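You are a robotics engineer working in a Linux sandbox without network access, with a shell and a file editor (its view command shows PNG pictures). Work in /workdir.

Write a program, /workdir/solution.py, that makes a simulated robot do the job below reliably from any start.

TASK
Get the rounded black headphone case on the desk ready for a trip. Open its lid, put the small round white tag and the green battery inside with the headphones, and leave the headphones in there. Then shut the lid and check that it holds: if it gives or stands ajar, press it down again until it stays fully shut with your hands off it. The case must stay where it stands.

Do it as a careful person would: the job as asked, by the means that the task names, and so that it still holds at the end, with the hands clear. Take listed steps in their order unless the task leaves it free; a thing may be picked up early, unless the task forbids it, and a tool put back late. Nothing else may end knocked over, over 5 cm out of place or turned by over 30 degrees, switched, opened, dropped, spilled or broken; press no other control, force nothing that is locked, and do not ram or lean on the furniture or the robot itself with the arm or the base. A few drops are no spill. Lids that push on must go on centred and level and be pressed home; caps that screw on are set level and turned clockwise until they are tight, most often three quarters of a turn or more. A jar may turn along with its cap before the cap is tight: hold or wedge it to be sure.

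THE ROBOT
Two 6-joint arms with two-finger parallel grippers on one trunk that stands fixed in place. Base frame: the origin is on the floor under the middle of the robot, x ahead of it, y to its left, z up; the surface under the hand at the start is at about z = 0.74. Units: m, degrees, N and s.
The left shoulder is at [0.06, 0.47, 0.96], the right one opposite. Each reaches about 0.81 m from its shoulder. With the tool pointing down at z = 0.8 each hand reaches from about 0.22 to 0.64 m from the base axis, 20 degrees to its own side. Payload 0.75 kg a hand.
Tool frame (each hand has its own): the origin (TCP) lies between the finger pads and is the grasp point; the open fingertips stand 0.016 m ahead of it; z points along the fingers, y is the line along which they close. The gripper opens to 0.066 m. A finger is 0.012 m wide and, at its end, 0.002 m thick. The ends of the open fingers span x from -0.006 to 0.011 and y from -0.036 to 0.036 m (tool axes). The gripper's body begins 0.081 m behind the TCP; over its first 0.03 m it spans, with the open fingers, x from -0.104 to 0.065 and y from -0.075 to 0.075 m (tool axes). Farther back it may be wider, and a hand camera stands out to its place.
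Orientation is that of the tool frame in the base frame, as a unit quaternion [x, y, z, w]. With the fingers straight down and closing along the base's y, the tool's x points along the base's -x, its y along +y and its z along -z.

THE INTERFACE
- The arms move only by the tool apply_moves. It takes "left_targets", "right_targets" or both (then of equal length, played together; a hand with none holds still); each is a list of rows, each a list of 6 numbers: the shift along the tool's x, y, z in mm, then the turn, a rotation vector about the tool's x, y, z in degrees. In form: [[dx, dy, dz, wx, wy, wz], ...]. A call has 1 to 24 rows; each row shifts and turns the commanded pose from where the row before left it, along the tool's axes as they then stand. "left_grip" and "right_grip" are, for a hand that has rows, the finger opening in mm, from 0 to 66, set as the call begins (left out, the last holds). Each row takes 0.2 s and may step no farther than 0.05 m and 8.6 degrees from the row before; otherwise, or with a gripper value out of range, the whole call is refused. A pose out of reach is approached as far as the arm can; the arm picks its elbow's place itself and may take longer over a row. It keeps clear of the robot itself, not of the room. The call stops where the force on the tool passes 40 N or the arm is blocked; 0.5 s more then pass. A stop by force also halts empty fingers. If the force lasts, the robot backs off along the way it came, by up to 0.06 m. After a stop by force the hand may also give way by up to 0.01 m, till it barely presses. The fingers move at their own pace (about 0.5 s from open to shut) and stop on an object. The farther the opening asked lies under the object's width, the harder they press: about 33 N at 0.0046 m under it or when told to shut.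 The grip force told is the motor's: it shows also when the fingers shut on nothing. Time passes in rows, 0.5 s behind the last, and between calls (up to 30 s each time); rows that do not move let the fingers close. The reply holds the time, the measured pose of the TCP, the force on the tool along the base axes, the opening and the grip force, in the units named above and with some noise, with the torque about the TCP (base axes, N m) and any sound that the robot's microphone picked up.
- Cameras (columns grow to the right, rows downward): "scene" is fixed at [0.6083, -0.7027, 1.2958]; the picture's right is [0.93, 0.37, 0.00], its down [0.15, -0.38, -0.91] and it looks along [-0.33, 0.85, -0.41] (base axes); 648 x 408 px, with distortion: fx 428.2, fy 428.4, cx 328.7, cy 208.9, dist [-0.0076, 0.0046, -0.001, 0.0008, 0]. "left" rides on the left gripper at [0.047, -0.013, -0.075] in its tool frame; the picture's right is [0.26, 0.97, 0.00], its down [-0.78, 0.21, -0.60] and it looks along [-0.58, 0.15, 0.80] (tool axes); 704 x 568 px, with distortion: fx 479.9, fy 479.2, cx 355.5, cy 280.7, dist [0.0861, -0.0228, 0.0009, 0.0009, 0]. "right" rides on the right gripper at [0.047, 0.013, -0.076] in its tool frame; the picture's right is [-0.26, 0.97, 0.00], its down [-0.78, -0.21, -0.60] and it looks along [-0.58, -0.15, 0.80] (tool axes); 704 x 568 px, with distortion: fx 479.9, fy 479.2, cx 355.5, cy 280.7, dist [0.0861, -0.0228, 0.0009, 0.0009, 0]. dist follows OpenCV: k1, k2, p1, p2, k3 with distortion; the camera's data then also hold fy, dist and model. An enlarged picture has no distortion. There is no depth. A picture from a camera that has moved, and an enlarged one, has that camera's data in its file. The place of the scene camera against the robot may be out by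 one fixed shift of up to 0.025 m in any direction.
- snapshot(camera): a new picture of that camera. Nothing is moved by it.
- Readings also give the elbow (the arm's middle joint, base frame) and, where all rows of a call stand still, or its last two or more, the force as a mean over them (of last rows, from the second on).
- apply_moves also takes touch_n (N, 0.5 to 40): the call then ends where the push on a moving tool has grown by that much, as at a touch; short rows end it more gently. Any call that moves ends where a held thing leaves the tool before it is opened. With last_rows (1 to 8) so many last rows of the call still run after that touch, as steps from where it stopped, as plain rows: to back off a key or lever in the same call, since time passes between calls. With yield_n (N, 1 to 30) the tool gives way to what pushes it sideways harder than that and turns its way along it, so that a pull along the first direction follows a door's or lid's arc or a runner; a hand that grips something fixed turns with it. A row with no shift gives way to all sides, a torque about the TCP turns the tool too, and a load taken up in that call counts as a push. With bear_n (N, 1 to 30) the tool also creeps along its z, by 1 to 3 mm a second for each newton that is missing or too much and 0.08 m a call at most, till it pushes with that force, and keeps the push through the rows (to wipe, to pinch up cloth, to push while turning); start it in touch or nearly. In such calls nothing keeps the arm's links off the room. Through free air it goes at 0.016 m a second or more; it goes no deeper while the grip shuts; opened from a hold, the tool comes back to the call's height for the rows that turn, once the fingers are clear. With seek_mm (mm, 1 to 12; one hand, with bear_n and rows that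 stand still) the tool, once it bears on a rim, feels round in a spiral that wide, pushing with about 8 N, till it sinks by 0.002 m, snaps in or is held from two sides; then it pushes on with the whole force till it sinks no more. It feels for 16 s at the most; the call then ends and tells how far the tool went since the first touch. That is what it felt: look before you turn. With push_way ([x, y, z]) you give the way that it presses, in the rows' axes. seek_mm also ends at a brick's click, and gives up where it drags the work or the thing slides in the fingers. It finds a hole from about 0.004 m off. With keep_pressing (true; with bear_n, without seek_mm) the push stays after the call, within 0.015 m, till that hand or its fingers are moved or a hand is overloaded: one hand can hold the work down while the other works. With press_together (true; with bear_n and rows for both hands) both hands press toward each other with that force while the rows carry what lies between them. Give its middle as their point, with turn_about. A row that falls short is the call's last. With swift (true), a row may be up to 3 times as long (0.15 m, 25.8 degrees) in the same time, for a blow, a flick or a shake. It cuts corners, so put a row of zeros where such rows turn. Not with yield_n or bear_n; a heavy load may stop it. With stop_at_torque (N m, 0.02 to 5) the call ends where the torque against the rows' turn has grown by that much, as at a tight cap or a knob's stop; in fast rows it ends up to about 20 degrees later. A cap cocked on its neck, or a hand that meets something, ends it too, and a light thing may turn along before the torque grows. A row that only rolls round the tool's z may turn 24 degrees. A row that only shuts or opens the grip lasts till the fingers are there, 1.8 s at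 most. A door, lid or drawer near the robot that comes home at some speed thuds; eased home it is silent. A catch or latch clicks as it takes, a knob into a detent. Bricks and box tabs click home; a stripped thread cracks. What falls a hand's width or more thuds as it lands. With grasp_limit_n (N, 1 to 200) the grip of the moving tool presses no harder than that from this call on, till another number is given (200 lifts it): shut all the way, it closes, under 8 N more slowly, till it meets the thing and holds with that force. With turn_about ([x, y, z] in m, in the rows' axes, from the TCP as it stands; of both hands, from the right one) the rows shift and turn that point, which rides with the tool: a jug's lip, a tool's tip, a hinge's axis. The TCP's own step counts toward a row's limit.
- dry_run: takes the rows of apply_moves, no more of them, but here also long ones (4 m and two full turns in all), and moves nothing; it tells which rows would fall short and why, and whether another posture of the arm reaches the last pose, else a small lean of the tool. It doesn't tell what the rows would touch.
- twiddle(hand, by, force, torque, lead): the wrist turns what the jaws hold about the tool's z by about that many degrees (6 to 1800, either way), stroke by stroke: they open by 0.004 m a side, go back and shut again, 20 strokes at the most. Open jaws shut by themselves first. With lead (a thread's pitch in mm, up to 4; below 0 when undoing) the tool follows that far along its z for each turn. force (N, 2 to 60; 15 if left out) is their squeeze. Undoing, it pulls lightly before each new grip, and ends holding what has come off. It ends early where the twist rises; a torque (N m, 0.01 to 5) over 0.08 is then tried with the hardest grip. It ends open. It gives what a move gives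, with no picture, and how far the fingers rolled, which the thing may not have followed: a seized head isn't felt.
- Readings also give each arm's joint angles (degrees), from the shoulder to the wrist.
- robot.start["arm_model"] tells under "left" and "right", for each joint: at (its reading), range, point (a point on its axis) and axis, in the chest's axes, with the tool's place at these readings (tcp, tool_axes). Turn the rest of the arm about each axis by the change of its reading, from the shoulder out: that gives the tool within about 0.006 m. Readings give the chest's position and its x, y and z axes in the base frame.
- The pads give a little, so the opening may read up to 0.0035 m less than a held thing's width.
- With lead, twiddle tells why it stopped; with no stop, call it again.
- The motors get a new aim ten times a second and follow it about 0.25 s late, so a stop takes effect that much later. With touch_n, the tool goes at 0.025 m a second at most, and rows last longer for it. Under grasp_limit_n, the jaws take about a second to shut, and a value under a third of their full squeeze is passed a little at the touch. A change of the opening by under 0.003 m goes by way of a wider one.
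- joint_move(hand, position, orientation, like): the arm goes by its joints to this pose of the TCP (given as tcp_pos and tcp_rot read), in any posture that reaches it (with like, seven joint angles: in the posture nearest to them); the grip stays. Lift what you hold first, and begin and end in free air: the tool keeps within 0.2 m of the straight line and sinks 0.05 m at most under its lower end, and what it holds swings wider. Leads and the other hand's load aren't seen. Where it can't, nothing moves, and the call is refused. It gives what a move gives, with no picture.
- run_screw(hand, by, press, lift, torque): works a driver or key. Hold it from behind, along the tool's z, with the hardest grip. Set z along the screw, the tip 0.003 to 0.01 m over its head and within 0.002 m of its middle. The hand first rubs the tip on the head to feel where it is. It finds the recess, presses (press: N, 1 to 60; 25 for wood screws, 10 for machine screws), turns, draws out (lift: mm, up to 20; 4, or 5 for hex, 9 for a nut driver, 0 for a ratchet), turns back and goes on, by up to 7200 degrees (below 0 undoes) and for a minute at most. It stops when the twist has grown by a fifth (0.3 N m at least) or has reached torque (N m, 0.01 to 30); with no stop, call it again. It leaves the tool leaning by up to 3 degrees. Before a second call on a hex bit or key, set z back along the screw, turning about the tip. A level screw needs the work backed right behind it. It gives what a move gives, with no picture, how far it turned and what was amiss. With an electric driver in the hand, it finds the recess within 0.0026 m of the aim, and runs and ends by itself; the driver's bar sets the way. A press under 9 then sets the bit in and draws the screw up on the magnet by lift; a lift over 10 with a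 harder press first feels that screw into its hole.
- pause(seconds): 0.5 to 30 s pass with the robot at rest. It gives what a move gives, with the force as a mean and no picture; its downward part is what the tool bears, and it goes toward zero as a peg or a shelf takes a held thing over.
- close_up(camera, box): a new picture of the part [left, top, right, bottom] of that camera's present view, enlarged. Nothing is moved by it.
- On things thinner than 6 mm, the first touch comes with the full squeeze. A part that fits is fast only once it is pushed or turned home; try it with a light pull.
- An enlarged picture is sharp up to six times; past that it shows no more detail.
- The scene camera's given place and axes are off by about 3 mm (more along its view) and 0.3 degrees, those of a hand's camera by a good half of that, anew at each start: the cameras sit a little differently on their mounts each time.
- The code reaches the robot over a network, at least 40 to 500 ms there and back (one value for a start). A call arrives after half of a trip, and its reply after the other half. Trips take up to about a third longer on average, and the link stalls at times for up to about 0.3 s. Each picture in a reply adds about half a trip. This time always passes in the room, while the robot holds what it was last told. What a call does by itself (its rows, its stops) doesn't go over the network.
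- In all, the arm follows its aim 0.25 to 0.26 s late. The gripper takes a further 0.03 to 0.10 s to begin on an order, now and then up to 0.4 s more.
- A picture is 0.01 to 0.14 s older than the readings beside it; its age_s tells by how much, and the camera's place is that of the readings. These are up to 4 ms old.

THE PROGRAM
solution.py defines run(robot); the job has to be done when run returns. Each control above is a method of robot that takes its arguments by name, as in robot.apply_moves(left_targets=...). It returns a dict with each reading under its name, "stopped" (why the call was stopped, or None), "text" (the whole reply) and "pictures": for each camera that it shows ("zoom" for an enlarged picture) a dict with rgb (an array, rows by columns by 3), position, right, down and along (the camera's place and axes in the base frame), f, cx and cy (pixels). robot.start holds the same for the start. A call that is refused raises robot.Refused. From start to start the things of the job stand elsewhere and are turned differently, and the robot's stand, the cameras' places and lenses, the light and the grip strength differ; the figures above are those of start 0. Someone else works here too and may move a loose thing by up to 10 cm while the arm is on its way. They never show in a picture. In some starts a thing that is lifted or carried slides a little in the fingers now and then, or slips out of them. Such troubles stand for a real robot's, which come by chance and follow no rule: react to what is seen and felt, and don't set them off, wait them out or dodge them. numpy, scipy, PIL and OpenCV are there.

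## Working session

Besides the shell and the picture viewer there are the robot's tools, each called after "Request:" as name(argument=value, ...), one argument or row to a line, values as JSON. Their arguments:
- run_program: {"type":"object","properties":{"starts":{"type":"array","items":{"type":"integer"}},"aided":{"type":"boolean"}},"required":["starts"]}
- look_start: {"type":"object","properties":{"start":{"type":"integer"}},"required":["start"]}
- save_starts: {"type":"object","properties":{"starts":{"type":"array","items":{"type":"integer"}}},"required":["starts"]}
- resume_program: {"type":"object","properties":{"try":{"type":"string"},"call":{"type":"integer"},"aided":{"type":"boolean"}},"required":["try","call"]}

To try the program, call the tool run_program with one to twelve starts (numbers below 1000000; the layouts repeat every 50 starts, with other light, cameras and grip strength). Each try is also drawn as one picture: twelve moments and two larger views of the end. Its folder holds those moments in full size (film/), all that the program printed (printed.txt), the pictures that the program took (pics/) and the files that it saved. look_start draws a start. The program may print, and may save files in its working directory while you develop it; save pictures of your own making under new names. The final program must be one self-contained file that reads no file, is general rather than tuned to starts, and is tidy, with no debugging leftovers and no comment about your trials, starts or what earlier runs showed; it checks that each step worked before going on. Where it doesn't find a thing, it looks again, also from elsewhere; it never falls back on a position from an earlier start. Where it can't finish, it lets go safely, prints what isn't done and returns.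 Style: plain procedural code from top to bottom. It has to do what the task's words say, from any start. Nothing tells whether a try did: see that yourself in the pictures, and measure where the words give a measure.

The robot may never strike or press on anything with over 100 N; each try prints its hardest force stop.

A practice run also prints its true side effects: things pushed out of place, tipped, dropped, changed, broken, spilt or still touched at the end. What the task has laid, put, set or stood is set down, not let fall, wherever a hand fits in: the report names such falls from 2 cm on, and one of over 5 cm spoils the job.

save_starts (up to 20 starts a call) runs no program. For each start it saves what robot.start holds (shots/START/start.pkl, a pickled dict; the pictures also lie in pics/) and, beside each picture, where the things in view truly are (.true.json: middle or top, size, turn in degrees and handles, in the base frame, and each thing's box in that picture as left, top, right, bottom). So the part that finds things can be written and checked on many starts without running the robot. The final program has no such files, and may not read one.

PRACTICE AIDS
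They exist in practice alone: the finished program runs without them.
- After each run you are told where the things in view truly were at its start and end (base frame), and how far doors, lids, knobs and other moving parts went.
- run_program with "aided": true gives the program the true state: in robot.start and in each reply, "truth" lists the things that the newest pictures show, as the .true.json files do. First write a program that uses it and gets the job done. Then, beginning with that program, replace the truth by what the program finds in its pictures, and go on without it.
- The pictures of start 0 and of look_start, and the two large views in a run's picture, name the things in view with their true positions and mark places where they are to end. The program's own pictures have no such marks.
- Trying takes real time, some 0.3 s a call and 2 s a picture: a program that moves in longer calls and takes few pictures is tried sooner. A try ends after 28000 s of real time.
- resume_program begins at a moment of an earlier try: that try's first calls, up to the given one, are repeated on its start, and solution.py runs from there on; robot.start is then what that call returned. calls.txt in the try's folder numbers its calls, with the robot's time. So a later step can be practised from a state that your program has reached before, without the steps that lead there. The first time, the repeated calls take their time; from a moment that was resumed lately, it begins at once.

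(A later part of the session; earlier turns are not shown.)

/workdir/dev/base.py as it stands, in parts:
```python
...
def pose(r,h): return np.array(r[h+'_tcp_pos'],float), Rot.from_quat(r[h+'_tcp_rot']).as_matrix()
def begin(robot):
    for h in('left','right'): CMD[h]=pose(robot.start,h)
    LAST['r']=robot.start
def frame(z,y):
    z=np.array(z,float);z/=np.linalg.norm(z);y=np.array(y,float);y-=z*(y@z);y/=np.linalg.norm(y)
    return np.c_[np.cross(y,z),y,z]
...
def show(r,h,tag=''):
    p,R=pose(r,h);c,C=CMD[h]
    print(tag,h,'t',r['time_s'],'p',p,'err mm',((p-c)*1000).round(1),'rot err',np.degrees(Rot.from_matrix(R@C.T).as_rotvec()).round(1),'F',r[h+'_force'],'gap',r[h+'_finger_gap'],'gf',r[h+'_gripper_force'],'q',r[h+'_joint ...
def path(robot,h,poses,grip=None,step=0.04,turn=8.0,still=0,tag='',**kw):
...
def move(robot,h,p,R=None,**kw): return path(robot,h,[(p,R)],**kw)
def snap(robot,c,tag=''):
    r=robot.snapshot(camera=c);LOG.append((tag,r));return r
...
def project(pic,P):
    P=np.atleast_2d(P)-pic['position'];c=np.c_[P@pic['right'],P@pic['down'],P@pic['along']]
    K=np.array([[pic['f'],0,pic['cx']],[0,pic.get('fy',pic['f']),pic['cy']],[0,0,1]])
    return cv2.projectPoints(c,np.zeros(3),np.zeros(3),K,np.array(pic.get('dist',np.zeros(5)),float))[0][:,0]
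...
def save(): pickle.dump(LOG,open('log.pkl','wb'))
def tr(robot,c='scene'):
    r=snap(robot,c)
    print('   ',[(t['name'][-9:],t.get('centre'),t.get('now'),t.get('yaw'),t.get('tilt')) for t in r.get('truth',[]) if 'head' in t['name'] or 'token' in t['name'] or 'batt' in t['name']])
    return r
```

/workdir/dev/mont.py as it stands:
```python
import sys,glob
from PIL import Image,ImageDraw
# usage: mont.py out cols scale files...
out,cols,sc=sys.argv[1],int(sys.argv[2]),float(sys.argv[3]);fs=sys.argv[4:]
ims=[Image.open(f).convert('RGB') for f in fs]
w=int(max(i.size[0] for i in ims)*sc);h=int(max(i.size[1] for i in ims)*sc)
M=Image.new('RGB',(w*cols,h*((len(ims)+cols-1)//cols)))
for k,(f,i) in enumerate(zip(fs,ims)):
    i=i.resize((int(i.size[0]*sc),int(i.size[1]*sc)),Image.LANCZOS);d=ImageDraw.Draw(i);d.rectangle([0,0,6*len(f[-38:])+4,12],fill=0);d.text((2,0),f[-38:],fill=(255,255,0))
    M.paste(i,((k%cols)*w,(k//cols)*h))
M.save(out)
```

View /workdir/pics/m.png

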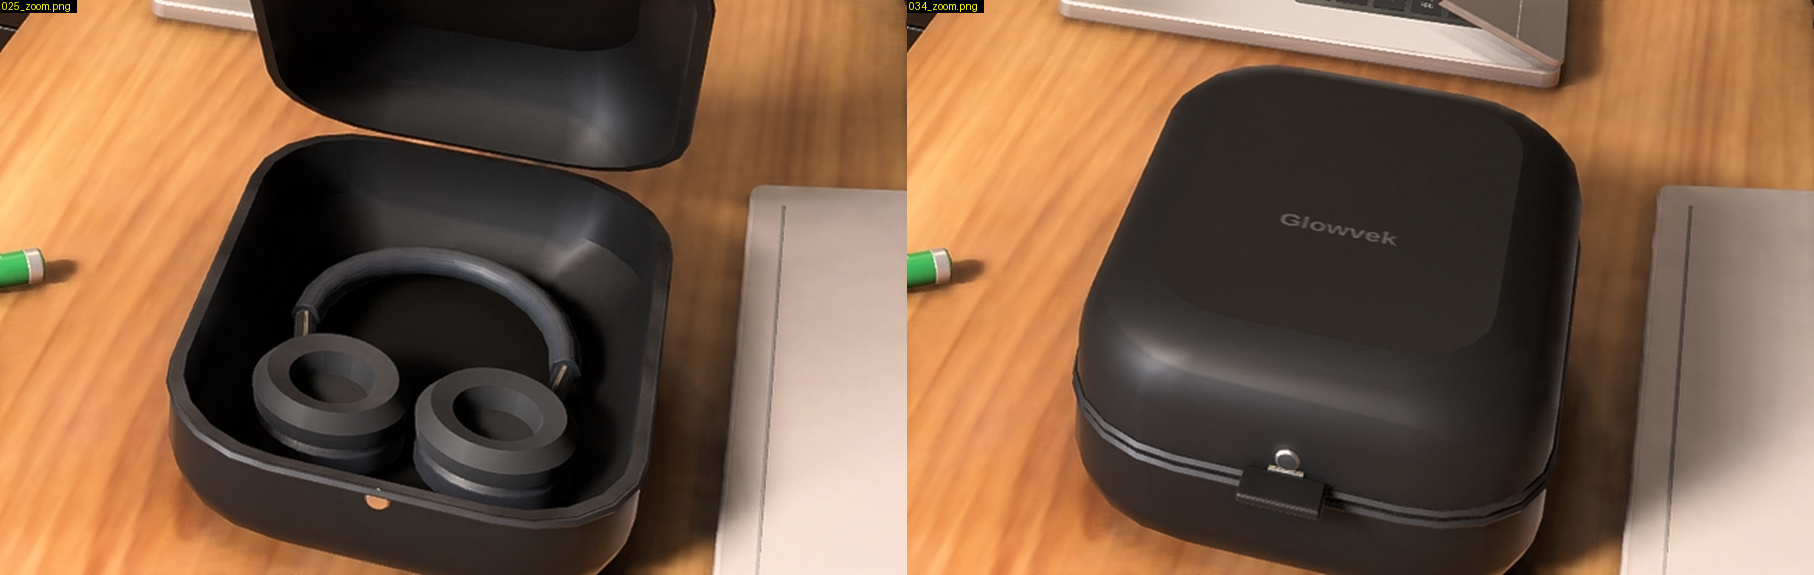

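```bash
cd /workdir/dev; cat > kin.py <<'E'
from base import *
from scipy.optimize import least_squares
S0=pickle.load(open('/workdir/shots/0/start.pkl','rb'))
J=[0,1,3,4,5,6]
def fk(h,q,start=S0,links=False):
    m=start['arm_model'][h];R=np.eye(3);t=np.zeros(3);P=[];A=[]
    for j in J:
        a=np.array(m['axis'][j]);p=np.array(m['point'][j])
        P.append(R@p+t+[0,0,.96]);A.append(R@a)
        r=Rot.from_rotvec(a/np.linalg.norm(a)*np.radians(q[j]-m['at'][j])).as_matrix()
        t=R@(p-r@p)+t;R=R@r
    out=(R@m['tcp']+t+[0,0,.96],R@np.array(m['tool_axes']).T)
    return out+(np.array(P),np.array(A)) if links else out
def ik(h,p,R,q0=None):
    m=S0['arm_model'][h];q0=np.array(m['at'] if q0 is None else q0,float);rg=np.array(m['range'])[J]
    def f(x):
        q=q0.copy();q[J]=x;a,B=fk(h,q)
        return np.r_[(a-p)*1000,np.degrees(Rot.from_matrix(B@R.T).as_rotvec())*3]
    s=least_squares(f,np.clip(q0[J],rg[:,0]+.1,rg[:,1]-.1),bounds=rg.T);q=q0.copy();q[J]=s.x
    return q,np.linalg.norm(s.fun)
if __name__=='__main__':
    for h in('left','right'):
        m=S0['arm_model'][h];P=np.array(m['point'])
        print(h,np.linalg.norm(P[3]-P[1]),np.linalg.norm(P[5]-P[3]),np.linalg.norm(P[5]-m['tcp']))
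    for tag,r in pickle.load(open('../runs/005_start0/log.pkl','rb')):
        p,R=fk('right',r['right_joint angles']);a,B=pose(r,'right');print(tag,(p-a)*1000,np.degrees(Rot.from_matrix(B@R.T).as_rotvec()))
    for e in (2,10,15,20,30,40,50,60):
        q=np.array(S0['arm_model']['right']['at']);q[3]=e;P=fk('right',q,links=True)[2];print(e,np.linalg.norm(P[4]-P[1]))
E
python3 kin.py; cd ..; python3 - <<'E'
import json
for s in (3,9,11,13,20,27):
  for c in ('scene','left','right'):
    for t in json.load(open(f'shots/{s}/pics/000_{c}.true.json'))['things']:
        if 'head' not in t['name'] and 'token' not in t['name'] and 'batt' not in t['name']: print(s,c,t)
E
```

```text
left 0.30585993526449323 0.3000443633864832 0.19971326946399928
right 0.3058240016741655 0.30010441516245645 0.1998076575109172
start [-0.138  -0.0193  0.0913] [0.0853 0.0201 0.0422]
over [-0.269   0.1133 -0.2162] [ 0.0166 -0.0705 -0.0097]
side [-0.4033  0.1998 -0.4087] [ 0.0007 -0.1777 -0.0209]
3 scene {'name': 'curved monitor', 'centre': [0.715, 0.08, 1.043], 'handles': [[0.723, 0.08, 1.249]], 'moves': 'turns', 'axis': [-0.01, 1.0, 0.0], 'pivot': [0.714, 0.08, 1.046], 'now': 0.0, 'shut_open': [-3.0, 14.0], 'box': [446, 33, 660, 418]}
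3 scene {'name': 'laptop enter key', 'centre': [0.475, 0.337, 0.751], 'handles': [[0.475, 0.337, 0.752]], 'moves': 'slides', 'axis': [0.0, 0.0, -1.0], 'now': -0.0, 'shut_open': [0.0, 0.001], 'box': [393, 242, 402, 249]}
3 scene {'name': 'laptop lid', 'centre': [0.44, 0.455, 0.805], 'handles': [[0.331, 0.448, 0.855]], 'moves': 'turns', 'axis': [-0.07, 1.0, 0.0], 'pivot': [0.549, 0.462, 0.753], 'now': 24.4, 'shut_open': [0.0, 130.0], 'box': [332, 174, 437, 253]}
3 left {'name': 'curved monitor', 'centre': [0.715, 0.08, 1.043], 'handles': [[0.723, 0.08, 1.249]], 'moves': 'turns', 'axis': [-0.01, 1.0, 0.0], 'pivot': [0.714, 0.08, 1.046], 'now': 0.0, 'shut_open': [-3.0, 14.0], 'box': [-13, 374, 562, 579]}
3 left {'name': 'laptop enter key', 'centre': [0.475, 0.337, 0.751], 'handles': [[0.475, 0.337, 0.752]], 'moves': 'slides', 'axis': [0.0, 0.0, -1.0], 'now': -0.0, 'shut_open': [0.0, 0.001]}
3 left {'name': 'laptop lid', 'centre': [0.44, 0.455, 0.805], 'handles': [[0.331, 0.448, 0.855]], 'moves': 'turns', 'axis': [-0.07, 1.0, 0.0], 'pivot': [0.549, 0.462, 0.753], 'now': 24.4, 'shut_open': [0.0, 130.0], 'box': [383, 110, 721, 314]}
3 right {'name': 'curved monitor', 'centre': [0.715, 0.08, 1.043], 'handles': [[0.723, 0.08, 1.249]], 'moves': 'turns', 'axis': [-0.01, 1.0, 0.0], 'pivot': [0.714, 0.08, 1.046], 'now': 0.0, 'shut_open': [-3.0, 14.0], 'box': [203, 408, 726, 580]}
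3 right {'name': 'laptop enter key', 'centre': [0.475, 0.337, 0.751], 'handles': [[0.475, 0.337, 0.752]], 'moves': 'slides', 'axis': [0.0, 0.0, -1.0], 'now': -0.0, 'shut_open': [0.0, 0.001]}
3 right {'name': 'laptop lid', 'centre': [0.44, 0.455, 0.805], 'handles': [[0.331, 0.448, 0.855]], 'moves': 'turns', 'axis': [-0.07, 1.0, 0.0], 'pivot': [0.549, 0.462, 0.753], 'now': 24.4, 'shut_open': [0.0, 130.0]}
9 scene {'name': 'laptop lid', 'centre': [0.44, 0.355, 0.805], 'handles': [[0.331, 0.348, 0.855]], 'moves': 'turns', 'axis': [-0.07, 1.0, 0.0], 'pivot': [0.549, 0.362, 0.753], 'now': 24.4, 'shut_open': [0.0, 130.0], 'box': [311, 193, 425, 270]}
9 scene {'name': 'laptop enter key', 'centre': [0.475, 0.237, 0.751], 'handles': [[0.475, 0.237, 0.752]], 'moves': 'slides', 'axis': [0.0, 0.0, -1.0], 'now': -0.0, 'shut_open': [0.0, 0.001], 'box': [378, 261, 388, 267]}
9 scene {'name': 'laptop trackpad', 'centre': [0.362, 0.35, 0.751], 'handles': [[0.362, 0.35, 0.752]], 'moves': 'slides', 'axis': [0.0, 0.0, -1.0], 'now': -0.0, 'shut_open': [0.0, 0.001], 'box': [311, 238, 356, 261]}
9 left {'name': 'laptop lid', 'centre': [0.44, 0.355, 0.805], 'handles': [[0.331, 0.348, 0.855]], 'moves': 'turns', 'axis': [-0.07, 1.0, 0.0], 'pivot': [0.549, 0.362, 0.753], 'now': 24.4, 'shut_open': [0.0, 130.0], 'box': [355, 137, 721, 316]}
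9 left {'name': 'laptop enter key', 'centre': [0.475, 0.237, 0.751], 'handles': [[0.475, 0.237, 0.752]], 'moves': 'slides', 'axis': [0.0, 0.0, -1.0], 'now': -0.0, 'shut_open': [0.0, 0.001]}
9 left {'name': 'laptop trackpad', 'centre': [0.362, 0.35, 0.751], 'handles': [[0.362, 0.35, 0.752]], 'moves': 'slides', 'axis': [0.0, 0.0, -1.0], 'now': -0.0, 'shut_open': [0.0, 0.001], 'box': [493, 96, 674, 175]}
9 right {'name': 'laptop lid', 'centre': [0.44, 0.355, 0.805], 'handles': [[0.331, 0.348, 0.855]], 'moves': 'turns', 'axis': [-0.07, 1.0, 0.0], 'pivot': [0.549, 0.362, 0.753], 'now': 24.4, 'shut_open': [0.0, 130.0]}
9 right {'name': 'laptop enter key', 'centre': [0.475, 0.237, 0.751], 'handles': [[0.475, 0.237, 0.752]], 'moves': 'slides', 'axis': [0.0, 0.0, -1.0], 'now': -0.0, 'shut_open': [0.0, 0.001]}
9 right {'name': 'laptop trackpad', 'centre': [0.362, 0.35, 0.751], 'handles': [[0.362, 0.35, 0.752]], 'moves': 'slides', 'axis': [0.0, 0.0, -1.0], 'now': -0.0, 'shut_open': [0.0, 0.001]}
11 scene {'name': 'left mouse button', 'centre': [0.429, -0.402, 0.768], 'handles': [[0.434, -0.397, 0.768]], 'moves': 'slides', 'axis': [0.0, 0.0, -1.0], 'now': -0.0, 'shut_open': [0.0, 0.001]}
11 scene {'name': 'computer mouse', 'centre': [0.402, -0.416, 0.76], 'size': [0.061, 0.116, 0.034], 'yaw': -89.0, 'tilt': 0, 'foot_top_z': [0.743, 0.777]}
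11 scene {'name': 'mouse wheel', 'centre': [0.434, -0.415, 0.763], 'moves': 'turns', 'axis': [0.02, -1.0, 0.0], 'pivot': [0.434, -0.415, 0.763], 'now': -0.0, 'shut_open': [0.0, 360.0]}
11 scene {'name': 'drum volume knob', 'centre': [0.332, -0.486, 0.804], 'handles': [[0.332, -0.486, 0.806]], 'moves': 'turns', 'axis': [0.01, 0.08, -1.0], 'pivot': [0.332, -0.485, 0.796], 'now': 180.0, 'shut_open': [0.0, 270.0]}
11 scene {'name': 'drum swing knob', 'centre': [0.387, -0.483, 0.804], 'handles': [[0.387, -0.483, 0.806]], 'moves': 'turns', 'axis': [0.01, 0.08, -1.0], 'pivot': [0.387, -0.483, 0.797], 'now': 90.0, 'shut_open': [0.0, 270.0]}
11 scene {'name': 'right mouse button', 'centre': [0.43, -0.432, 0.767], 'handles': [[0.435, -0.431, 0.769]], 'moves': 'slides', 'axis': [0.0, 0.0, -1.0], 'now': -0.0, 'shut_open': [0.0, 0.001]}
11 left {'name': 'left mouse button', 'centre': [0.429, -0.402, 0.768], 'handles': [[0.434, -0.397, 0.768]], 'moves': 'slides', 'axis': [0.0, 0.0, -1.0], 'now': -0.0, 'shut_open': [0.0, 0.001]}
11 left {'name': 'computer mouse', 'centre': [0.402, -0.416, 0.76], 'size': [0.061, 0.116, 0.034], 'yaw': -89.0, 'tilt': 0, 'foot_top_z': [0.743, 0.777]}
11 left {'name': 'mouse wheel', 'centre': [0.434, -0.415, 0.763], 'moves': 'turns', 'axis': [0.02, -1.0, 0.0], 'pivot': [0.434, -0.415, 0.763], 'now': -0.0, 'shut_open': [0.0, 360.0]}
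11 left {'name': 'drum volume knob', 'centre': [0.332, -0.486, 0.804], 'handles': [[0.332, -0.486, 0.806]], 'moves': 'turns', 'axis': [0.01, 0.08, -1.0], 'pivot': [0.332, -0.485, 0.796], 'now': 180.0, 'shut_open': [0.0, 270.0]}
11 left {'name': 'drum swing knob', 'centre': [0.387, -0.483, 0.804], 'handles': [[0.387, -0.483, 0.806]], 'moves': 'turns', 'axis': [0.01, 0.08, -1.0], 'pivot': [0.387, -0.483, 0.797], 'now': 90.0, 'shut_open': [0.0, 270.0]}
11 left {'name': 'right mouse button', 'centre': [0.43, -0.432, 0.767], 'handles': [[0.435, -0.431, 0.769]], 'moves': 'slides', 'axis': [0.0, 0.0, -1.0], 'now': -0.0, 'shut_open': [0.0, 0.001]}
11 right {'name': 'left mouse button', 'centre': [0.429, -0.402, 0.768], 'handles': [[0.434, -0.397, 0.768]], 'moves': 'slides', 'axis': [0.0, 0.0, -1.0], 'now': -0.0, 'shut_open': [0.0, 0.001], 'box': [156, 175, 199, 215]}
11 right {'name': 'computer mouse', 'centre': [0.402, -0.416, 0.76], 'size': [0.061, 0.116, 0.034], 'yaw': -89.0, 'tilt': 0, 'foot_top_z': [0.743, 0.777], 'box': [108, 110, 207, 218]}
11 right {'name': 'mouse wheel', 'centre': [0.434, -0.415, 0.763], 'moves': 'turns', 'axis': [0.02, -1.0, 0.0], 'pivot': [0.434, -0.415, 0.763], 'now': -0.0, 'shut_open': [0.0, 360.0], 'box': [166, 204, 178, 214]}
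11 right {'name': 'drum volume knob', 'centre': [0.332, -0.486, 0.804], 'handles': [[0.332, -0.486, 0.806]], 'moves': 'turns', 'axis': [0.01, 0.08, -1.0], 'pivot': [0.332, -0.485, 0.796], 'now': 180.0, 'shut_open': [0.0, 270.0], 'box': [-1, 129, 32, 155]}
11 right {'name': 'drum swing knob', 'centre': [0.387, -0.483, 0.804], 'handles': [[0.387, -0.483, 0.806]], 'moves': 'turns', 'axis': [0.01, 0.08, -1.0], 'pivot': [0.387, -0.483, 0.797], 'now': 90.0, 'shut_open': [0.0, 270.0], 'box': [51, 189, 76, 209]}
11 right {'name': 'right mouse button', 'centre': [0.43, -0.432, 0.767], 'handles': [[0.435, -0.431, 0.769]], 'moves': 'slides', 'axis': [0.0, 0.0, -1.0], 'now': -0.0, 'shut_open': [0.0, 0.001], 'box': [132, 189, 176, 222]}
13 scene {'name': 'left mouse button', 'centre': [0.429, -0.502, 0.768], 'handles': [[0.434, -0.497, 0.768]], 'moves': 'slides', 'axis': [0.0, 0.0, -1.0], 'now': -0.0, 'shut_open': [0.0, 0.001]}
13 scene {'name': 'laptop enter key', 'centre': [0.475, 0.237, 0.751], 'handles': [[0.475, 0.237, 0.752]], 'moves': 'slides', 'axis': [0.0, 0.0, -1.0], 'now': -0.0, 'shut_open': [0.0, 0.001], 'box': [396, 238, 403, 246]}
13 scene {'name': 'laptop lid', 'centre': [0.44, 0.355, 0.805], 'handles': [[0.331, 0.348, 0.855]], 'moves': 'turns', 'axis': [-0.07, 1.0, 0.0], 'pivot': [0.549, 0.362, 0.753], 'now': 24.4, 'shut_open': [0.0, 130.0], 'box': [344, 166, 437, 253]}
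13 scene {'name': 'curved monitor', 'centre': [0.715, -0.021, 1.043], 'handles': [[0.723, -0.02, 1.249]], 'moves': 'turns', 'axis': [-0.01, 1.0, 0.0], 'pivot': [0.714, -0.021, 1.046], 'now': 0.0, 'shut_open': [-3.0, 14.0], 'box': [463, 27, 660, 418]}
13 scene {'name': 'computer mouse', 'centre': [0.402, -0.516, 0.76], 'size': [0.061, 0.116, 0.034], 'yaw': -89.0, 'tilt': 0, 'foot_top_z': [0.743, 0.777]}
13 scene {'name': 'mouse wheel', 'centre': [0.434, -0.516, 0.763], 'moves': 'turns', 'axis': [0.02, -1.0, 0.0], 'pivot': [0.434, -0.516, 0.763], 'now': -0.0, 'shut_open': [0.0, 360.0]}
13 left {'name': 'left mouse button', 'centre': [0.429, -0.502, 0.768], 'handles': [[0.434, -0.497, 0.768]], 'moves': 'slides', 'axis': [0.0, 0.0, -1.0], 'now': -0.0, 'shut_open': [0.0, 0.001]}
13 left {'name': 'laptop enter key', 'centre': [0.475, 0.237, 0.751], 'handles': [[0.475, 0.237, 0.752]], 'moves': 'slides', 'axis': [0.0, 0.0, -1.0], 'now': -0.0, 'shut_open': [0.0, 0.001]}
13 left {'name': 'laptop lid', 'centre': [0.44, 0.355, 0.805], 'handles': [[0.331, 0.348, 0.855]], 'moves': 'turns', 'axis': [-0.07, 1.0, 0.0], 'pivot': [0.549, 0.362, 0.753], 'now': 24.4, 'shut_open': [0.0, 130.0], 'box': [387, 141, 720, 318]}
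13 left {'name': 'curved monitor', 'centre': [0.715, -0.021, 1.043], 'handles': [[0.723, -0.02, 1.249]], 'moves': 'turns', 'axis': [-0.01, 1.0, 0.0], 'pivot': [0.714, -0.021, 1.046], 'now': 0.0, 'shut_open': [-3.0, 14.0], 'box': [-13, 412, 567, 579]}
13 left {'name': 'computer mouse', 'centre': [0.402, -0.516, 0.76], 'size': [0.061, 0.116, 0.034], 'yaw': -89.0, 'tilt': 0, 'foot_top_z': [0.743, 0.777]}
13 left {'name': 'mouse wheel', 'centre': [0.434, -0.516, 0.763], 'moves': 'turns', 'axis': [0.02, -1.0, 0.0], 'pivot': [0.434, -0.516, 0.763], 'now': -0.0, 'shut_open': [0.0, 360.0]}
13 right {'name': 'left mouse button', 'centre': [0.429, -0.502, 0.768], 'handles': [[0.434, -0.497, 0.768]], 'moves': 'slides', 'axis': [0.0, 0.0, -1.0], 'now': -0.0, 'shut_open': [0.0, 0.001], 'box': [84, 166, 134, 217]}
13 right {'name': 'laptop enter key', 'centre': [0.475, 0.237, 0.751], 'handles': [[0.475, 0.237, 0.752]], 'moves': 'slides', 'axis': [0.0, 0.0, -1.0], 'now': -0.0, 'shut_open': [0.0, 0.001]}
13 right {'name': 'laptop lid', 'centre': [0.44, 0.355, 0.805], 'handles': [[0.331, 0.348, 0.855]], 'moves': 'turns', 'axis': [-0.07, 1.0, 0.0], 'pivot': [0.549, 0.362, 0.753], 'now': 24.4, 'shut_open': [0.0, 130.0]}
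13 right {'name': 'curved monitor', 'centre': [0.715, -0.021, 1.043], 'handles': [[0.723, -0.02, 1.249]], 'moves': 'turns', 'axis': [-0.01, 1.0, 0.0], 'pivot': [0.714, -0.021, 1.046], 'now': 0.0, 'shut_open': [-3.0, 14.0], 'box': [154, 373, 725, 580]}
13 right {'name': 'computer mouse', 'centre': [0.402, -0.516, 0.76], 'size': [0.061, 0.116, 0.034], 'yaw': -89.0, 'tilt': 0, 'foot_top_z': [0.743, 0.777], 'box': [31, 93, 141, 218]}
13 right {'name': 'mouse wheel', 'centre': [0.434, -0.516, 0.763], 'moves': 'turns', 'axis': [0.02, -1.0, 0.0], 'pivot': [0.434, -0.516, 0.763], 'now': -0.0, 'shut_open': [0.0, 360.0], 'box': [93, 197, 108, 209]}
20 scene {'name': 'left mouse button', 'centre': [0.429, -0.502, 0.768], 'handles': [[0.434, -0.497, 0.768]], 'moves': 'slides', 'axis': [0.0, 0.0, -1.0], 'now': -0.0, 'shut_open': [0.0, 0.001]}
20 scene {'name': 'curved monitor', 'centre': [0.715, -0.021, 1.043], 'handles': [[0.723, -0.02, 1.249]], 'moves': 'turns', 'axis': [-0.01, 1.0, 0.0], 'pivot': [0.714, -0.021, 1.046], 'now': 0.0, 'shut_open': [-3.0, 14.0], 'box': [473, -1, 624, 418]}
20 scene {'name': 'mouse wheel', 'centre': [0.434, -0.516, 0.763], 'moves': 'turns', 'axis': [0.02, -1.0, 0.0], 'pivot': [0.434, -0.516, 0.763], 'now': -0.0, 'shut_open': [0.0, 360.0]}
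20 left {'name': 'left mouse button', 'centre': [0.429, -0.502, 0.768], 'handles': [[0.434, -0.497, 0.768]], 'moves': 'slides', 'axis': [0.0, 0.0, -1.0], 'now': -0.0, 'shut_open': [0.0, 0.001]}
20 left {'name': 'curved monitor', 'centre': [0.715, -0.021, 1.043], 'handles': [[0.723, -0.02, 1.249]], 'moves': 'turns', 'axis': [-0.01, 1.0, 0.0], 'pivot': [0.714, -0.021, 1.046], 'now': 0.0, 'shut_open': [-3.0, 14.0], 'box': [-13, 412, 562, 579]}
20 left {'name': 'mouse wheel', 'centre': [0.434, -0.516, 0.763], 'moves': 'turns', 'axis': [0.02, -1.0, 0.0], 'pivot': [0.434, -0.516, 0.763], 'now': -0.0, 'shut_open': [0.0, 360.0]}
20 right {'name': 'left mouse button', 'centre': [0.429, -0.502, 0.768], 'handles': [[0.434, -0.497, 0.768]], 'moves': 'slides', 'axis': [0.0, 0.0, -1.0], 'now': -0.0, 'shut_open': [0.0, 0.001], 'box': [100, 164, 152, 214]}
20 right {'name': 'curved monitor', 'centre': [0.715, -0.021, 1.043], 'handles': [[0.723, -0.02, 1.249]], 'moves': 'turns', 'axis': [-0.01, 1.0, 0.0], 'pivot': [0.714, -0.021, 1.046], 'now': 0.0, 'shut_open': [-3.0, 14.0], 'box': [192, 346, 726, 580]}
20 right {'name': 'mouse wheel', 'centre': [0.434, -0.516, 0.763], 'moves': 'turns', 'axis': [0.02, -1.0, 0.0], 'pivot': [0.434, -0.516, 0.763], 'now': -0.0, 'shut_open': [0.0, 360.0], 'box': [113, 195, 127, 207]}
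27 scene {'name': 'laptop lid', 'centre': [0.44, 0.355, 0.805], 'handles': [[0.331, 0.348, 0.855]], 'moves': 'turns', 'axis': [-0.07, 1.0, 0.0], 'pivot': [0.549, 0.362, 0.753], 'now': 24.4, 'shut_open': [0.0, 130.0], 'box': [292, 193, 399, 259]}
27 scene {'name': 'laptop enter key', 'centre': [0.475, 0.237, 0.751], 'handles': [[0.475, 0.237, 0.752]], 'moves': 'slides', 'axis': [0.0, 0.0, -1.0], 'now': -0.0, 'shut_open': [0.0, 0.001], 'box': [359, 252, 368, 258]}
27 scene {'name': 'curved monitor', 'centre': [0.715, -0.021, 1.043], 'handles': [[0.723, -0.02, 1.249]], 'moves': 'turns', 'axis': [-0.01, 1.0, 0.0], 'pivot': [0.714, -0.021, 1.046], 'now': 0.0, 'shut_open': [-3.0, 14.0], 'box': [399, 63, 660, 372]}
27 scene {'name': 'laptop trackpad', 'centre': [0.362, 0.35, 0.751], 'handles': [[0.362, 0.35, 0.752]], 'moves': 'slides', 'axis': [0.0, 0.0, -1.0], 'now': -0.0, 'shut_open': [0.0, 0.001], 'box': [295, 233, 339, 255]}
27 left {'name': 'laptop lid', 'centre': [0.44, 0.355, 0.805], 'handles': [[0.331, 0.348, 0.855]], 'moves': 'turns', 'axis': [-0.07, 1.0, 0.0], 'pivot': [0.549, 0.362, 0.753], 'now': 24.4, 'shut_open': [0.0, 130.0], 'box': [344, 149, 720, 347]}
27 left {'name': 'laptop enter key', 'centre': [0.475, 0.237, 0.751], 'handles': [[0.475, 0.237, 0.752]], 'moves': 'slides', 'axis': [0.0, 0.0, -1.0], 'now': -0.0, 'shut_open': [0.0, 0.001]}
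27 left {'name': 'curved monitor', 'centre': [0.715, -0.021, 1.043], 'handles': [[0.723, -0.02, 1.249]], 'moves': 'turns', 'axis': [-0.01, 1.0, 0.0], 'pivot': [0.714, -0.021, 1.046], 'now': 0.0, 'shut_open': [-3.0, 14.0], 'box': [-8, 417, 582, 579]}
27 left {'name': 'laptop trackpad', 'centre': [0.362, 0.35, 0.751], 'handles': [[0.362, 0.35, 0.752]], 'moves': 'slides', 'axis': [0.0, 0.0, -1.0], 'now': -0.0, 'shut_open': [0.0, 0.001], 'box': [480, 113, 658, 191]}
27 right {'name': 'laptop lid', 'centre': [0.44, 0.355, 0.805], 'handles': [[0.331, 0.348, 0.855]], 'moves': 'turns', 'axis': [-0.07, 1.0, 0.0], 'pivot': [0.549, 0.362, 0.753], 'now': 24.4, 'shut_open': [0.0, 130.0]}
27 right {'name': 'laptop enter key', 'centre': [0.475, 0.237, 0.751], 'handles': [[0.475, 0.237, 0.752]], 'moves': 'slides', 'axis': [0.0, 0.0, -1.0], 'now': -0.0, 'shut_open': [0.0, 0.001]}
27 right {'name': 'curved monitor', 'centre': [0.715, -0.021, 1.043], 'handles': [[0.723, -0.02, 1.249]], 'moves': 'turns', 'axis': [-0.01, 1.0, 0.0], 'pivot': [0.714, -0.021, 1.046], 'now': 0.0, 'shut_open': [-3.0, 14.0], 'box': [146, 366, 726, 580]}
27 right {'name': 'laptop trackpad', 'centre': [0.362, 0.35, 0.751], 'handles': [[0.362, 0.35, 0.752]], 'moves': 'slides', 'axis': [0.0, 0.0, -1.0], 'now': -0.0, 'shut_open': [0.0, 0.001]}Traceback (most recent call last):
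  File "/workdir/dev/kin.py", line 26, in <module>
    p,R=fk('right',r['right_joint angles']);a,B=pose(r,'right');print(tag,(p-a)*1000,np.degrees(Rot.from_matrix(B@R.T).as_rotvec()))
                   ~^^^^^^^^^^^^^^^^^^^^^^
KeyError: 'right_joint angles'
```

```bash
cd /workdir/dev; cat > fing.py <<'E'
from base import *
L=pickle.load(open('../runs/005_start0/log.pkl','rb'))
print(L[3][1].keys(), L[3][1]['text'][:300])
r=L[2][1];pic=L[3][1]['pictures']['right'];p,R=pose(r,'right')
def ray(pic,u):
    K=np.array([[pic['f'],0,pic['cx']],[0,pic['fy'],pic['cy']],[0,0,1]])
    n=cv2.undistortPoints(np.array([[u]],float),K,np.array(pic['dist']))[0,0]
    return n[0]*pic['right']+n[1]*pic['down']+pic['along']
o=R.T@(pic['position']-p)
for y,us in((0.025,[(459,151),(464,194),(510,298),(628,567),(493,221),(626,348),(703,178)]),(-0.025,[(229,209),(246,246),(234,325),(193,567),(0,331),(212,283)])):
    for u in us:
        d=R.T@ray(pic,u);print(u,((o+d*(y-o[1])/d[1])*1000).round(1))
E
python3 fing.py; cd ../runs/006_start0/pics;  python3 /workdir/dev/mont.py /workdir/pics/m.png 1 2 030_scene.png
```

```text
dict_keys(['stopped', 'text', 'taken', 'truth', 'pictures']) taken
(459, 151) [-3.6 25.  35.9]
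(464, 194) [-16.6  25.   38.3]
(510, 298) [-13.2  25.   -9.3]
(628, 567) [-12.4  25.  -53.2]
(493, 221) [-2. 25. -1.]
(626, 348) [ 15.9  25.  -50.4]
(703, 178) [ 32.3  25.  -55.8]
(229, 209) [  6.6 -25.   12.5]
(246, 246) [ -2.4 -25.   12. ]
(234, 325) [ -6.7 -25.   -9. ]
(193, 567) [-13.9 -25.  -47.2]
(0, 331) [ 25.3 -25.  -44.1]
(212, 283) [  3.1 -25.   -8.5]
```

```bash
cd /workdir/dev; sed -i "s/l.startswith(('left_','right_','chest','time_s'))/l.startswith(('left_','right_','chest','time_s','right joints','left joints'))/; s/, list(r.get('pictures',{})))/)/" base.py; python3 - <<'E'
s=open('base.py').read()
s=s[:s.index('def tr(')]+'''def tr(robot,c='scene'):
    r=snap(robot,c);T={t['name']:t for t in r.get('truth',[]) if 'centre' in t}
    l=T.get('headphone case lid',{});k=T.get('headphone case',{})
    print('    lid',l.get('now'),l.get('handles'),'piv',l.get('pivot'),'case',k.get('centre'),k.get('yaw'),k.get('tilt'))
    return r
def aim(yaw,pitch,roll=0):
    """tool z: heading yaw (deg from +x), pitch down; roll 0 = camera below, closing axis level"""
    a,b=np.radians([yaw,pitch])
    return frame([np.cos(a)*np.cos(b),np.sin(a)*np.cos(b),-np.sin(b)],[-np.sin(a),np.cos(a),0])@Rot.from_euler('z',roll,degrees=True).as_matrix()
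'''
open('base.py','w').write(s)
E
cat > e5.py <<'E'
def run(robot):
    begin(robot);LOG.append(('start',robot.start))
    tab=np.array([0.51,-0.147,0.791]);piv=np.array([0.51,0.078,0.786])
    R1=frame([0,0,-1],[0,1,0])
    move(robot,'right',tab+[-0.08,-0.08,0.20],R1,tag='over')
    R1=aim(70,25);print(R1)
    tip=np.array([0.51,-0.143,0.772])
    g=tip-0.016*R1[:,2]
    move(robot,'right',g-R1[:,2]*0.05+[0,0,0.05],R1,tag='side',grip=50)
    tr(robot,'right')
    move(robot,'right',g+[-0.01,-0.03,0],R1,tag='side',step=0.01)
    tr(robot,'right');r=tr(robot)
    u=project(r['pictures']['scene'],[0.51,-0.1,0.80])[0]
    move(robot,'right',g,R1,tag='side',step=0.005,grip=0)
    tr(robot,'right');r=tr(robot)
    save()
E
cat base.py e5.py > ../solution.py
```

```text
(no output)
```

Request:
run_program(
  starts=[0],
  aided=true,
)

```text
start 0: the program ran to its end; ended at 11 s after 9 calls; force stops 0; side effects: case lid is still touched; picture: runs/008_start0/film.png
truly, at the start (base frame, m): headphone case lid middle [0.511, -0.03, 0.816], turned to -0.0 degrees (shut 0.0, open 115.0); plastic token middle [0.272, 0.057, 0.742], turned -100.0 degrees; rechargeable battery middle [0.323, -0.023, 0.747], turned -52.0 degrees; headphone case middle [0.51, -0.03, 0.763], turned 0.0 degrees
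truly, at the end (base frame, m): headphone case lid middle [0.511, -0.03, 0.816], turned to -0.0 degrees (shut 0.0, open 115.0); plastic token middle [0.272, 0.057, 0.742], turned -100.0 degrees; rechargeable battery middle [0.323, -0.023, 0.747], turned -52.0 degrees; headphone case middle [0.51, -0.03, 0.763], turned 0.0 degrees; monitor stand middle [0.733, 0.032, 0.925], turned -89.0 degrees; mouse pad middle [0.47, -0.504, 0.741], turned -93.0 degrees; amplifier signal lead middle [0.882, -0.106, 0.744]; curved monitor middle [0.715, 0.03, 1.043], turned to 0.0 degrees (shut -3.0, open 14.0); laptop enter key middle [0.475, 0.287, 0.751], slid to -0.0 (shut 0.0, open 0.001)
truly, parts that move: headphone case lid turns from 0 (shut) to 115 (open) degrees: -0 at the start, -0 to -0 on the way, -0 at the end; left mouse button slides from 0 (shut) to 1 (open) mm: -0 at the start, -0 to -0 on the way, -0 at the end; monitor input button slides from 0 (shut) to 2 (open) mm: -0 at the start, -0 to -0 on the way, -0 at the end; mouse wheel turns from 0 (shut) to 360 (open) degrees: -0 at the start, -0 to -0 on the way, -0 at the end; monitor power button slides from 0 (shut) to 2 (open) mm: -0 at the start, -0 to -0 on the way, -0 at the end; right mouse button slides from 0 (shut) to 1 (open) mm: -0 at the start, -0 to -0 on the way, -0 at the end; curved monitor turns from -3 (shut) to 14 (open) degrees: 0 at the start, 0 to 0 on the way, 0 at the end; amplifier power switch slides from 0 (shut) to 12 (open) mm: -0 at the start, -0 to -0 on the way, -0 at the end
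over right t 1.9 p [ 0.4274 -0.2255  0.9965] err mm [-2.6  1.5  5.5] rot err [ 0.5 -0.3  0.1] F [0.0, -0.5, 4.4] gap 0.066 gf 0.1 q [33.5, 16.4, 0.0, 80.2, 0.2, 83.0, 33.4] stop None []
[[-0.1445 -0.9397  0.31  ]
 [-0.3971  0.342   0.8517]
 [-0.9063 -0.     -0.4226]]
side right t 5.1 p [ 0.4854 -0.1967  0.8534] err mm [-4.1  2.5  3.5] rot err [ 0.4  0.2 -0.1] F [-8.7, -0.1, 6.4] gap 0.0501 gf 0.0 q [15.8, 31.6, 0.0, 114.0, 105.4, 49.8, -142.9] stop None []
    lid -0.0 [[0.51, -0.147, 0.791]] piv [0.51, 0.078, 0.786] case [0.51, -0.03, 0.763] 0.0 0
side right t 7.8 p [ 0.4934 -0.1856  0.7827] err mm [-1.6  1.   3.9] rot err [ 0.2  0.1 -0.2] F [-9.6, -2.6, 8.5] gap 0.0501 gf 0.1 q [17.1, 44.1, 0.0, 108.7, 112.3, 51.2, -152.1] stop None []
    lid -0.0 [[0.51, -0.147, 0.791]] piv [0.51, 0.078, 0.786] case [0.51, -0.03, 0.763] 0.0 0
    lid -0.0 [[0.51, -0.147, 0.791]] piv [0.51, 0.078, 0.786] case [0.51, -0.03, 0.763] 0.0 0
side right t 10.5 p [ 0.5035 -0.1557  0.7837] err mm [-1.5  0.9  4.9] rot err [ 0.6 -0.1 -0.1] F [-9.8, -5.7, 7.3] gap 0.0002 gf 25.6 q [20.6, 45.9, 0.0, 103.9, 113.8, 49.0, -149.6] stop None []
    lid -0.0 [[0.51, -0.146, 0.791]] piv [0.51, 0.079, 0.786] case [0.51, -0.03, 0.763] 0.0 0
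    lid -0.0 [[0.51, -0.146, 0.791]] piv [0.51, 0.079, 0.786] case [0.51, -0.03, 0.763] 0.0 0
```

```bash
cd /workdir/runs/008_start0/pics;  python3 /workdir/dev/mont.py /workdir/pics/m.png 3 0.9 $(ls *.png | tail -n +4)
```

```text
(no output)
```

View /workdir/pics/m.png

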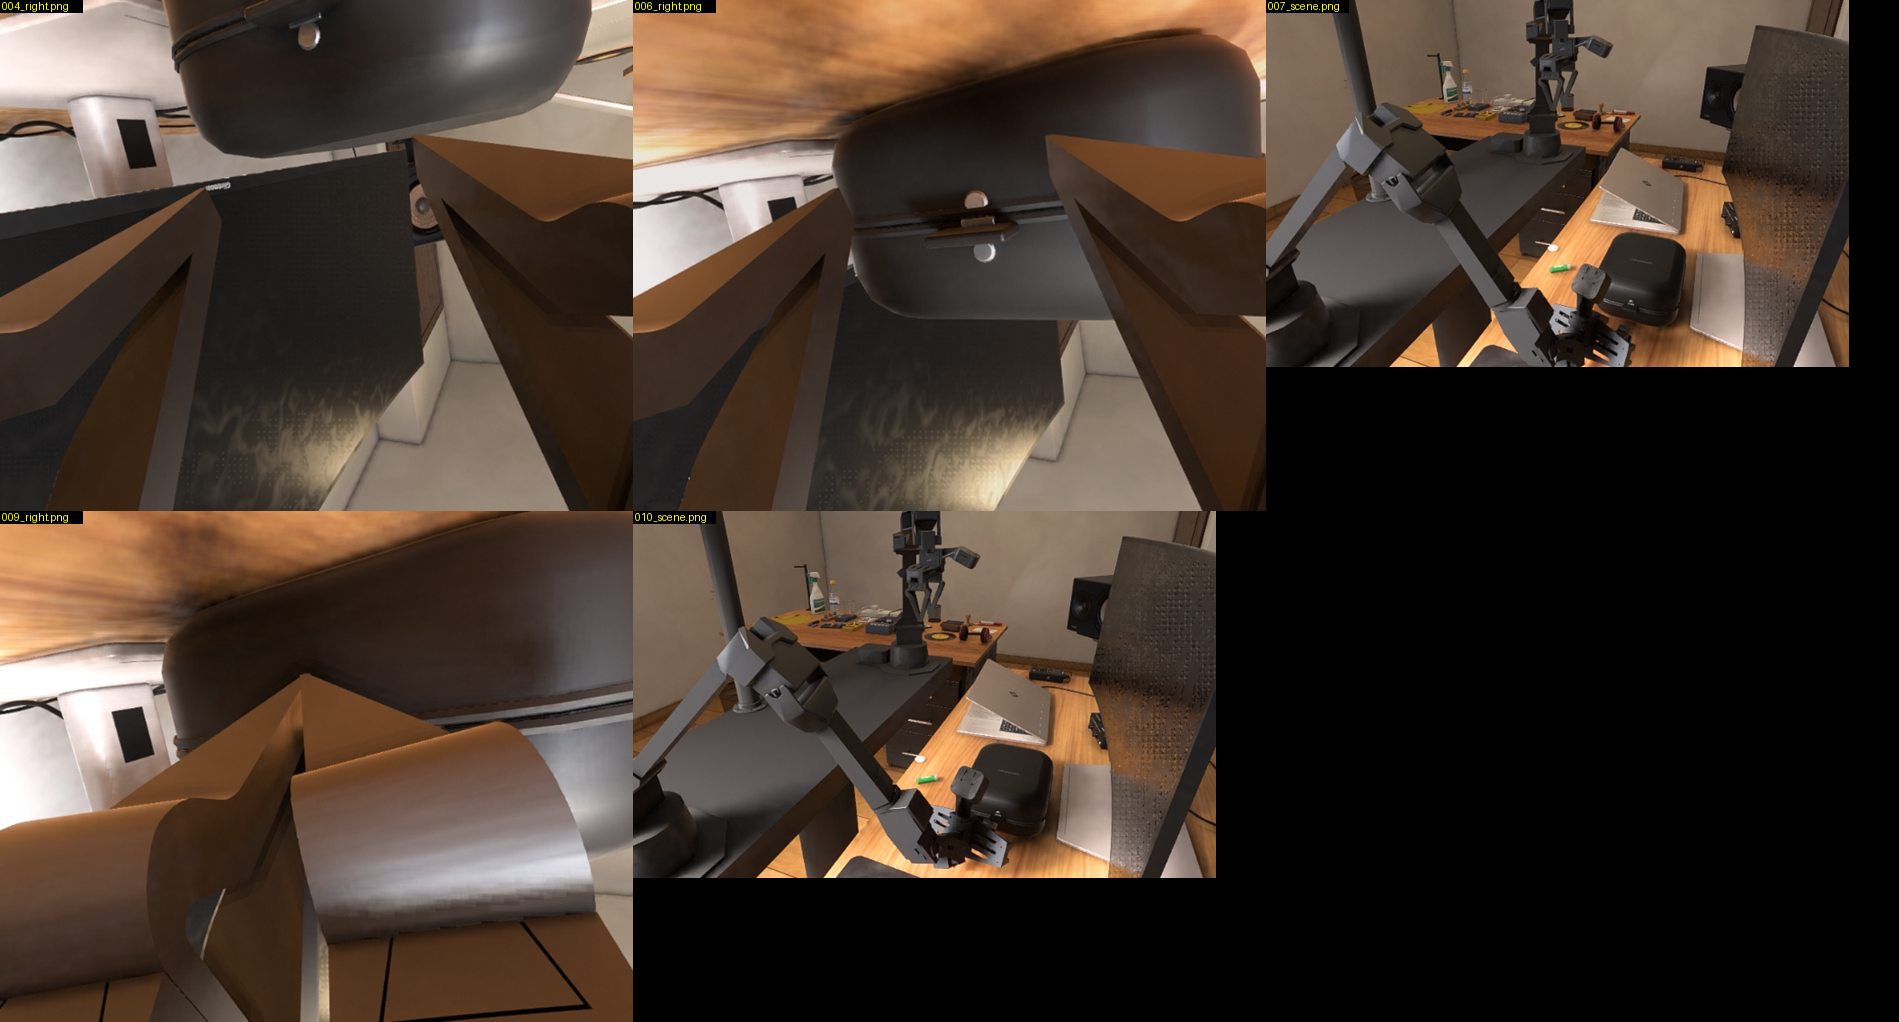

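```bash
cd /workdir/dev; cat > e6.py <<'E'
def run(robot):
    begin(robot)
    piv=np.array([0.51,0.078,0.786])
    R1=aim(70,25)
    tip0=np.array([0.51,-0.143,0.772])
    def go(th,rad,yaw,pitch,x=0.51,step=0.006):
        R=aim(yaw,pitch);t=np.radians(th)
        tip=np.array([x,piv[1]-rad*np.cos(t),piv[2]+rad*np.sin(t)])
        r=move(robot,'right',tip-0.016*R[:,2]-[-0.0015,0.001,0.005],R,tag=f'{th}',step=step);tr(robot)
    for th in (0,2,4,6,8,10,13,16,20):
        go(th,0.219,70,25-th*0.5)
    go(22,0.19,65,10)
    for th in (30,40,50,60,70,80,85,90,95,100,105):
        go(th,0.175,60,10,0.5,0.01)
    save()
E
cat base.py e6.py > ../solution.py
```

```text
(no output)
```

Request:
resume_program(
  try="runs/008_start0",
  call=7,
  aided=true,
)

```text
start 0: the program ran to its end; ended at 44 s after 42 calls; force stops 0; side effects: case tipped; travel headphones tipped; case was pushed out of place; travel headphones was pushed out of place; case is still touched; picture: runs/009_start0/film.png
truly, at the start (base frame, m): headphone case lid middle [0.511, -0.03, 0.816], turned to -0.0 degrees (shut 0.0, open 115.0); plastic token middle [0.272, 0.057, 0.742], turned -100.0 degrees; rechargeable battery middle [0.323, -0.023, 0.747], turned -52.0 degrees; headphone case middle [0.51, -0.03, 0.763], turned 0.0 degrees
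truly, at the end (base frame, m): headphone case lid middle [0.513, 0.181, 0.853], turned to 0.0 degrees (shut 0.0, open 115.0); plastic token middle [0.272, 0.057, 0.742], turned -100.0 degrees; headphone case top [0.509, 0.11, 0.844], turned -2.0 degrees; rechargeable battery middle [0.323, -0.023, 0.747], turned -52.0 degrees; headphone case middle [0.51, 0.129, 0.846], turned -2.0 degrees; curved monitor middle [0.715, 0.03, 1.043], turned to 0.0 degrees (shut -3.0, open 14.0); monitor stand middle [0.733, 0.032, 0.925], turned -89.0 degrees; phantom power switch middle [0.691, 0.297, 0.754], slid to -0.0 (shut 0.0, open 0.012); laptop lid middle [0.44, 0.405, 0.805], turned to 24.4 degrees (shut 0.0, open 130.0); interface line knob middle [0.683, 0.316, 0.76], turned to 100.0 degrees (shut 0.0, open 270.0); interface output knob middle [0.725, 0.312, 0.791], turned to 170.0 degrees (shut 0.0, open 270.0); interface gain knob middle [0.671, 0.361, 0.76], turned to 0.0 degrees (shut 0.0, open 270.0); laptop middle [0.428, 0.404, 0.746], turned 8.0 degrees; laptop trackpad middle [0.362, 0.4, 0.751], slid to -0.0 (shut 0.0, open 0.001); audio interface middle [0.732, 0.35, 0.762], turned -76.0 degrees; interface lead middle [0.812, 0.219, 0.751]
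truly, parts that move: headphone case lid turns from 0 (shut) to 115 (open) degrees: -0 at the start, -0 to 0.5 on the way, 0 at the end; left mouse button slides from 0 (shut) to 1 (open) mm: -0 at the start, -0 to -0 on the way, -0 at the end; monitor input button slides from 0 (shut) to 2 (open) mm: -0 at the start, -0 to -0 on the way, -0 at the end; mouse wheel turns from 0 (shut) to 360 (open) degrees: -0 at the start, -0 to -0 on the way, -0 at the end; monitor power button slides from 0 (shut) to 2 (open) mm: -0 at the start, -0 to -0 on the way, -0 at the end; right mouse button slides from 0 (shut) to 1 (open) mm: -0 at the start, -0 to -0 on the way, -0 at the end; curved monitor turns from -3 (shut) to 14 (open) degrees: 0 at the start, 0 to 0 on the way, 0 at the end; amplifier power switch slides from 0 (shut) to 12 (open) mm: -0 at the start, -0 to -0 on the way, -0 at the end
] F [0.7, -3.1, -9.6] gap 0.0001 gf 25.1 q [36.5, 36.6, 0.0, 103.8, 144.5, 42.5, -157.2] stop None []
    lid 0.3 [[0.501, -0.04, 0.89]] piv [0.513, 0.15, 0.77] case [0.507, 0.045, 0.806] -3.0 31
60 right t 32.4 p [ 0.4946 -0.0274  0.9076] err mm [  1.   -3.3 -27.7] rot err [-1.9  1.8 -0. ] F [-1.4, -4.0, -8.8] gap 0.0001 gf 25.8 q [39.0, 36.3, 0.0, 99.6, 145.0, 37.8, -155.4] stop None []
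    lid 0.3 [[0.503, -0.018, 0.91]] piv [0.513, 0.154, 0.766] case [0.508, 0.055, 0.815] -3.0 38
70 right t 34.4 p [0.4938 0.0007 0.9284] err mm [  0.2  -2.8 -19.8] rot err [-1.6  0.8  0.2] F [-4.4, -7.2, -3.3] gap 0.0001 gf 26.2 q [41.8, 36.3, 0.0, 94.8, 145.8, 33.5, -154.5] stop None []
    lid 0.2 [[0.504, 0.012, 0.93]] piv [0.514, 0.158, 0.76] case [0.508, 0.068, 0.824] -3.0 48
80 right t 36.4 p [0.4936 0.0309 0.9521] err mm [-0.  -2.1 -4. ] rot err [-0.7 -0.2  0.1] F [-9.9, -12.9, 2.4] gap 0.0001 gf 25.6 q [44.6, 36.9, 0.0, 88.9, 147.3, 28.9, -154.1] stop None []
    lid 0.1 [[0.505, 0.047, 0.946]] piv [0.514, 0.161, 0.752] case [0.509, 0.084, 0.832] -3.0 58
85 right t 37.8 p [0.4942 0.0462 0.9582] err mm [ 0.6 -1.9  0.1] rot err [-0.4 -0.4  0.1] F [-10.2, -13.4, 5.8] gap 0.0001 gf 25.7 q [45.8, 38.2, 0.0, 85.3, 147.5, 26.7, -153.6] stop None []
    lid 0.2 [[0.505, 0.061, 0.952]] piv [0.514, 0.162, 0.751] case [0.509, 0.09, 0.835] -3.0 62
90 right t 39.2 p [0.4947 0.0604 0.9557] err mm [ 1.1 -3.  -3.1] rot err [-0.5 -0.3  0.1] F [-10.2, -14.6, 4.9] gap 0.0001 gf 25.7 q [46.9, 40.1, 0.0, 81.9, 147.9, 24.8, -153.4] stop None []
    lid 0.2 [[0.506, 0.074, 0.956]] piv [0.514, 0.163, 0.749] case [0.509, 0.096, 0.838] -3.0 65
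95 right t 40.5 p [0.4963 0.0758 0.9601] err mm [ 2.7 -2.8  2. ] rot err [ 0.1 -0.5 -0. ] F [-9.5, -15.3, 5.4] gap 0.0001 gf 25.8 q [48.0, 41.9, 0.0, 78.0, 148.6, 23.1, -153.2] stop None []
    lid 0.0 [[0.506, 0.089, 0.96]] piv [0.514, 0.163, 0.747] case [0.509, 0.103, 0.841] -2.0 69
100 right t 42.0 p [0.4961 0.0915 0.9629] err mm [ 2.5 -2.2  6.8] rot err [ 0.3 -0.8  0.2] F [-8.7, -15.0, 6.6] gap 0.0001 gf 25.5 q [49.2, 43.9, 0.0, 73.9, 148.8, 21.1, -153.0] stop None []
    lid 0.0 [[0.507, 0.113, 0.964]] piv [0.514, 0.164, 0.745] case [0.51, 0.114, 0.844] -2.0 76
105 right t 43.4 p [0.4967 0.1076 0.9646] err mm [ 3.1 -1.  11.8] rot err [ 0.9 -1.2  0.3] F [-10.3, -13.6, 7.7] gap 0.0001 gf 26.1 q [50.2, 46.3, 0.0, 69.2, 148.9, 19.2, -152.5] stop None []
    lid 0.0 [[0.508, 0.144, 0.965]] piv [0.514, 0.164, 0.741] case [0.51, 0.129, 0.846] -2.0 83
```

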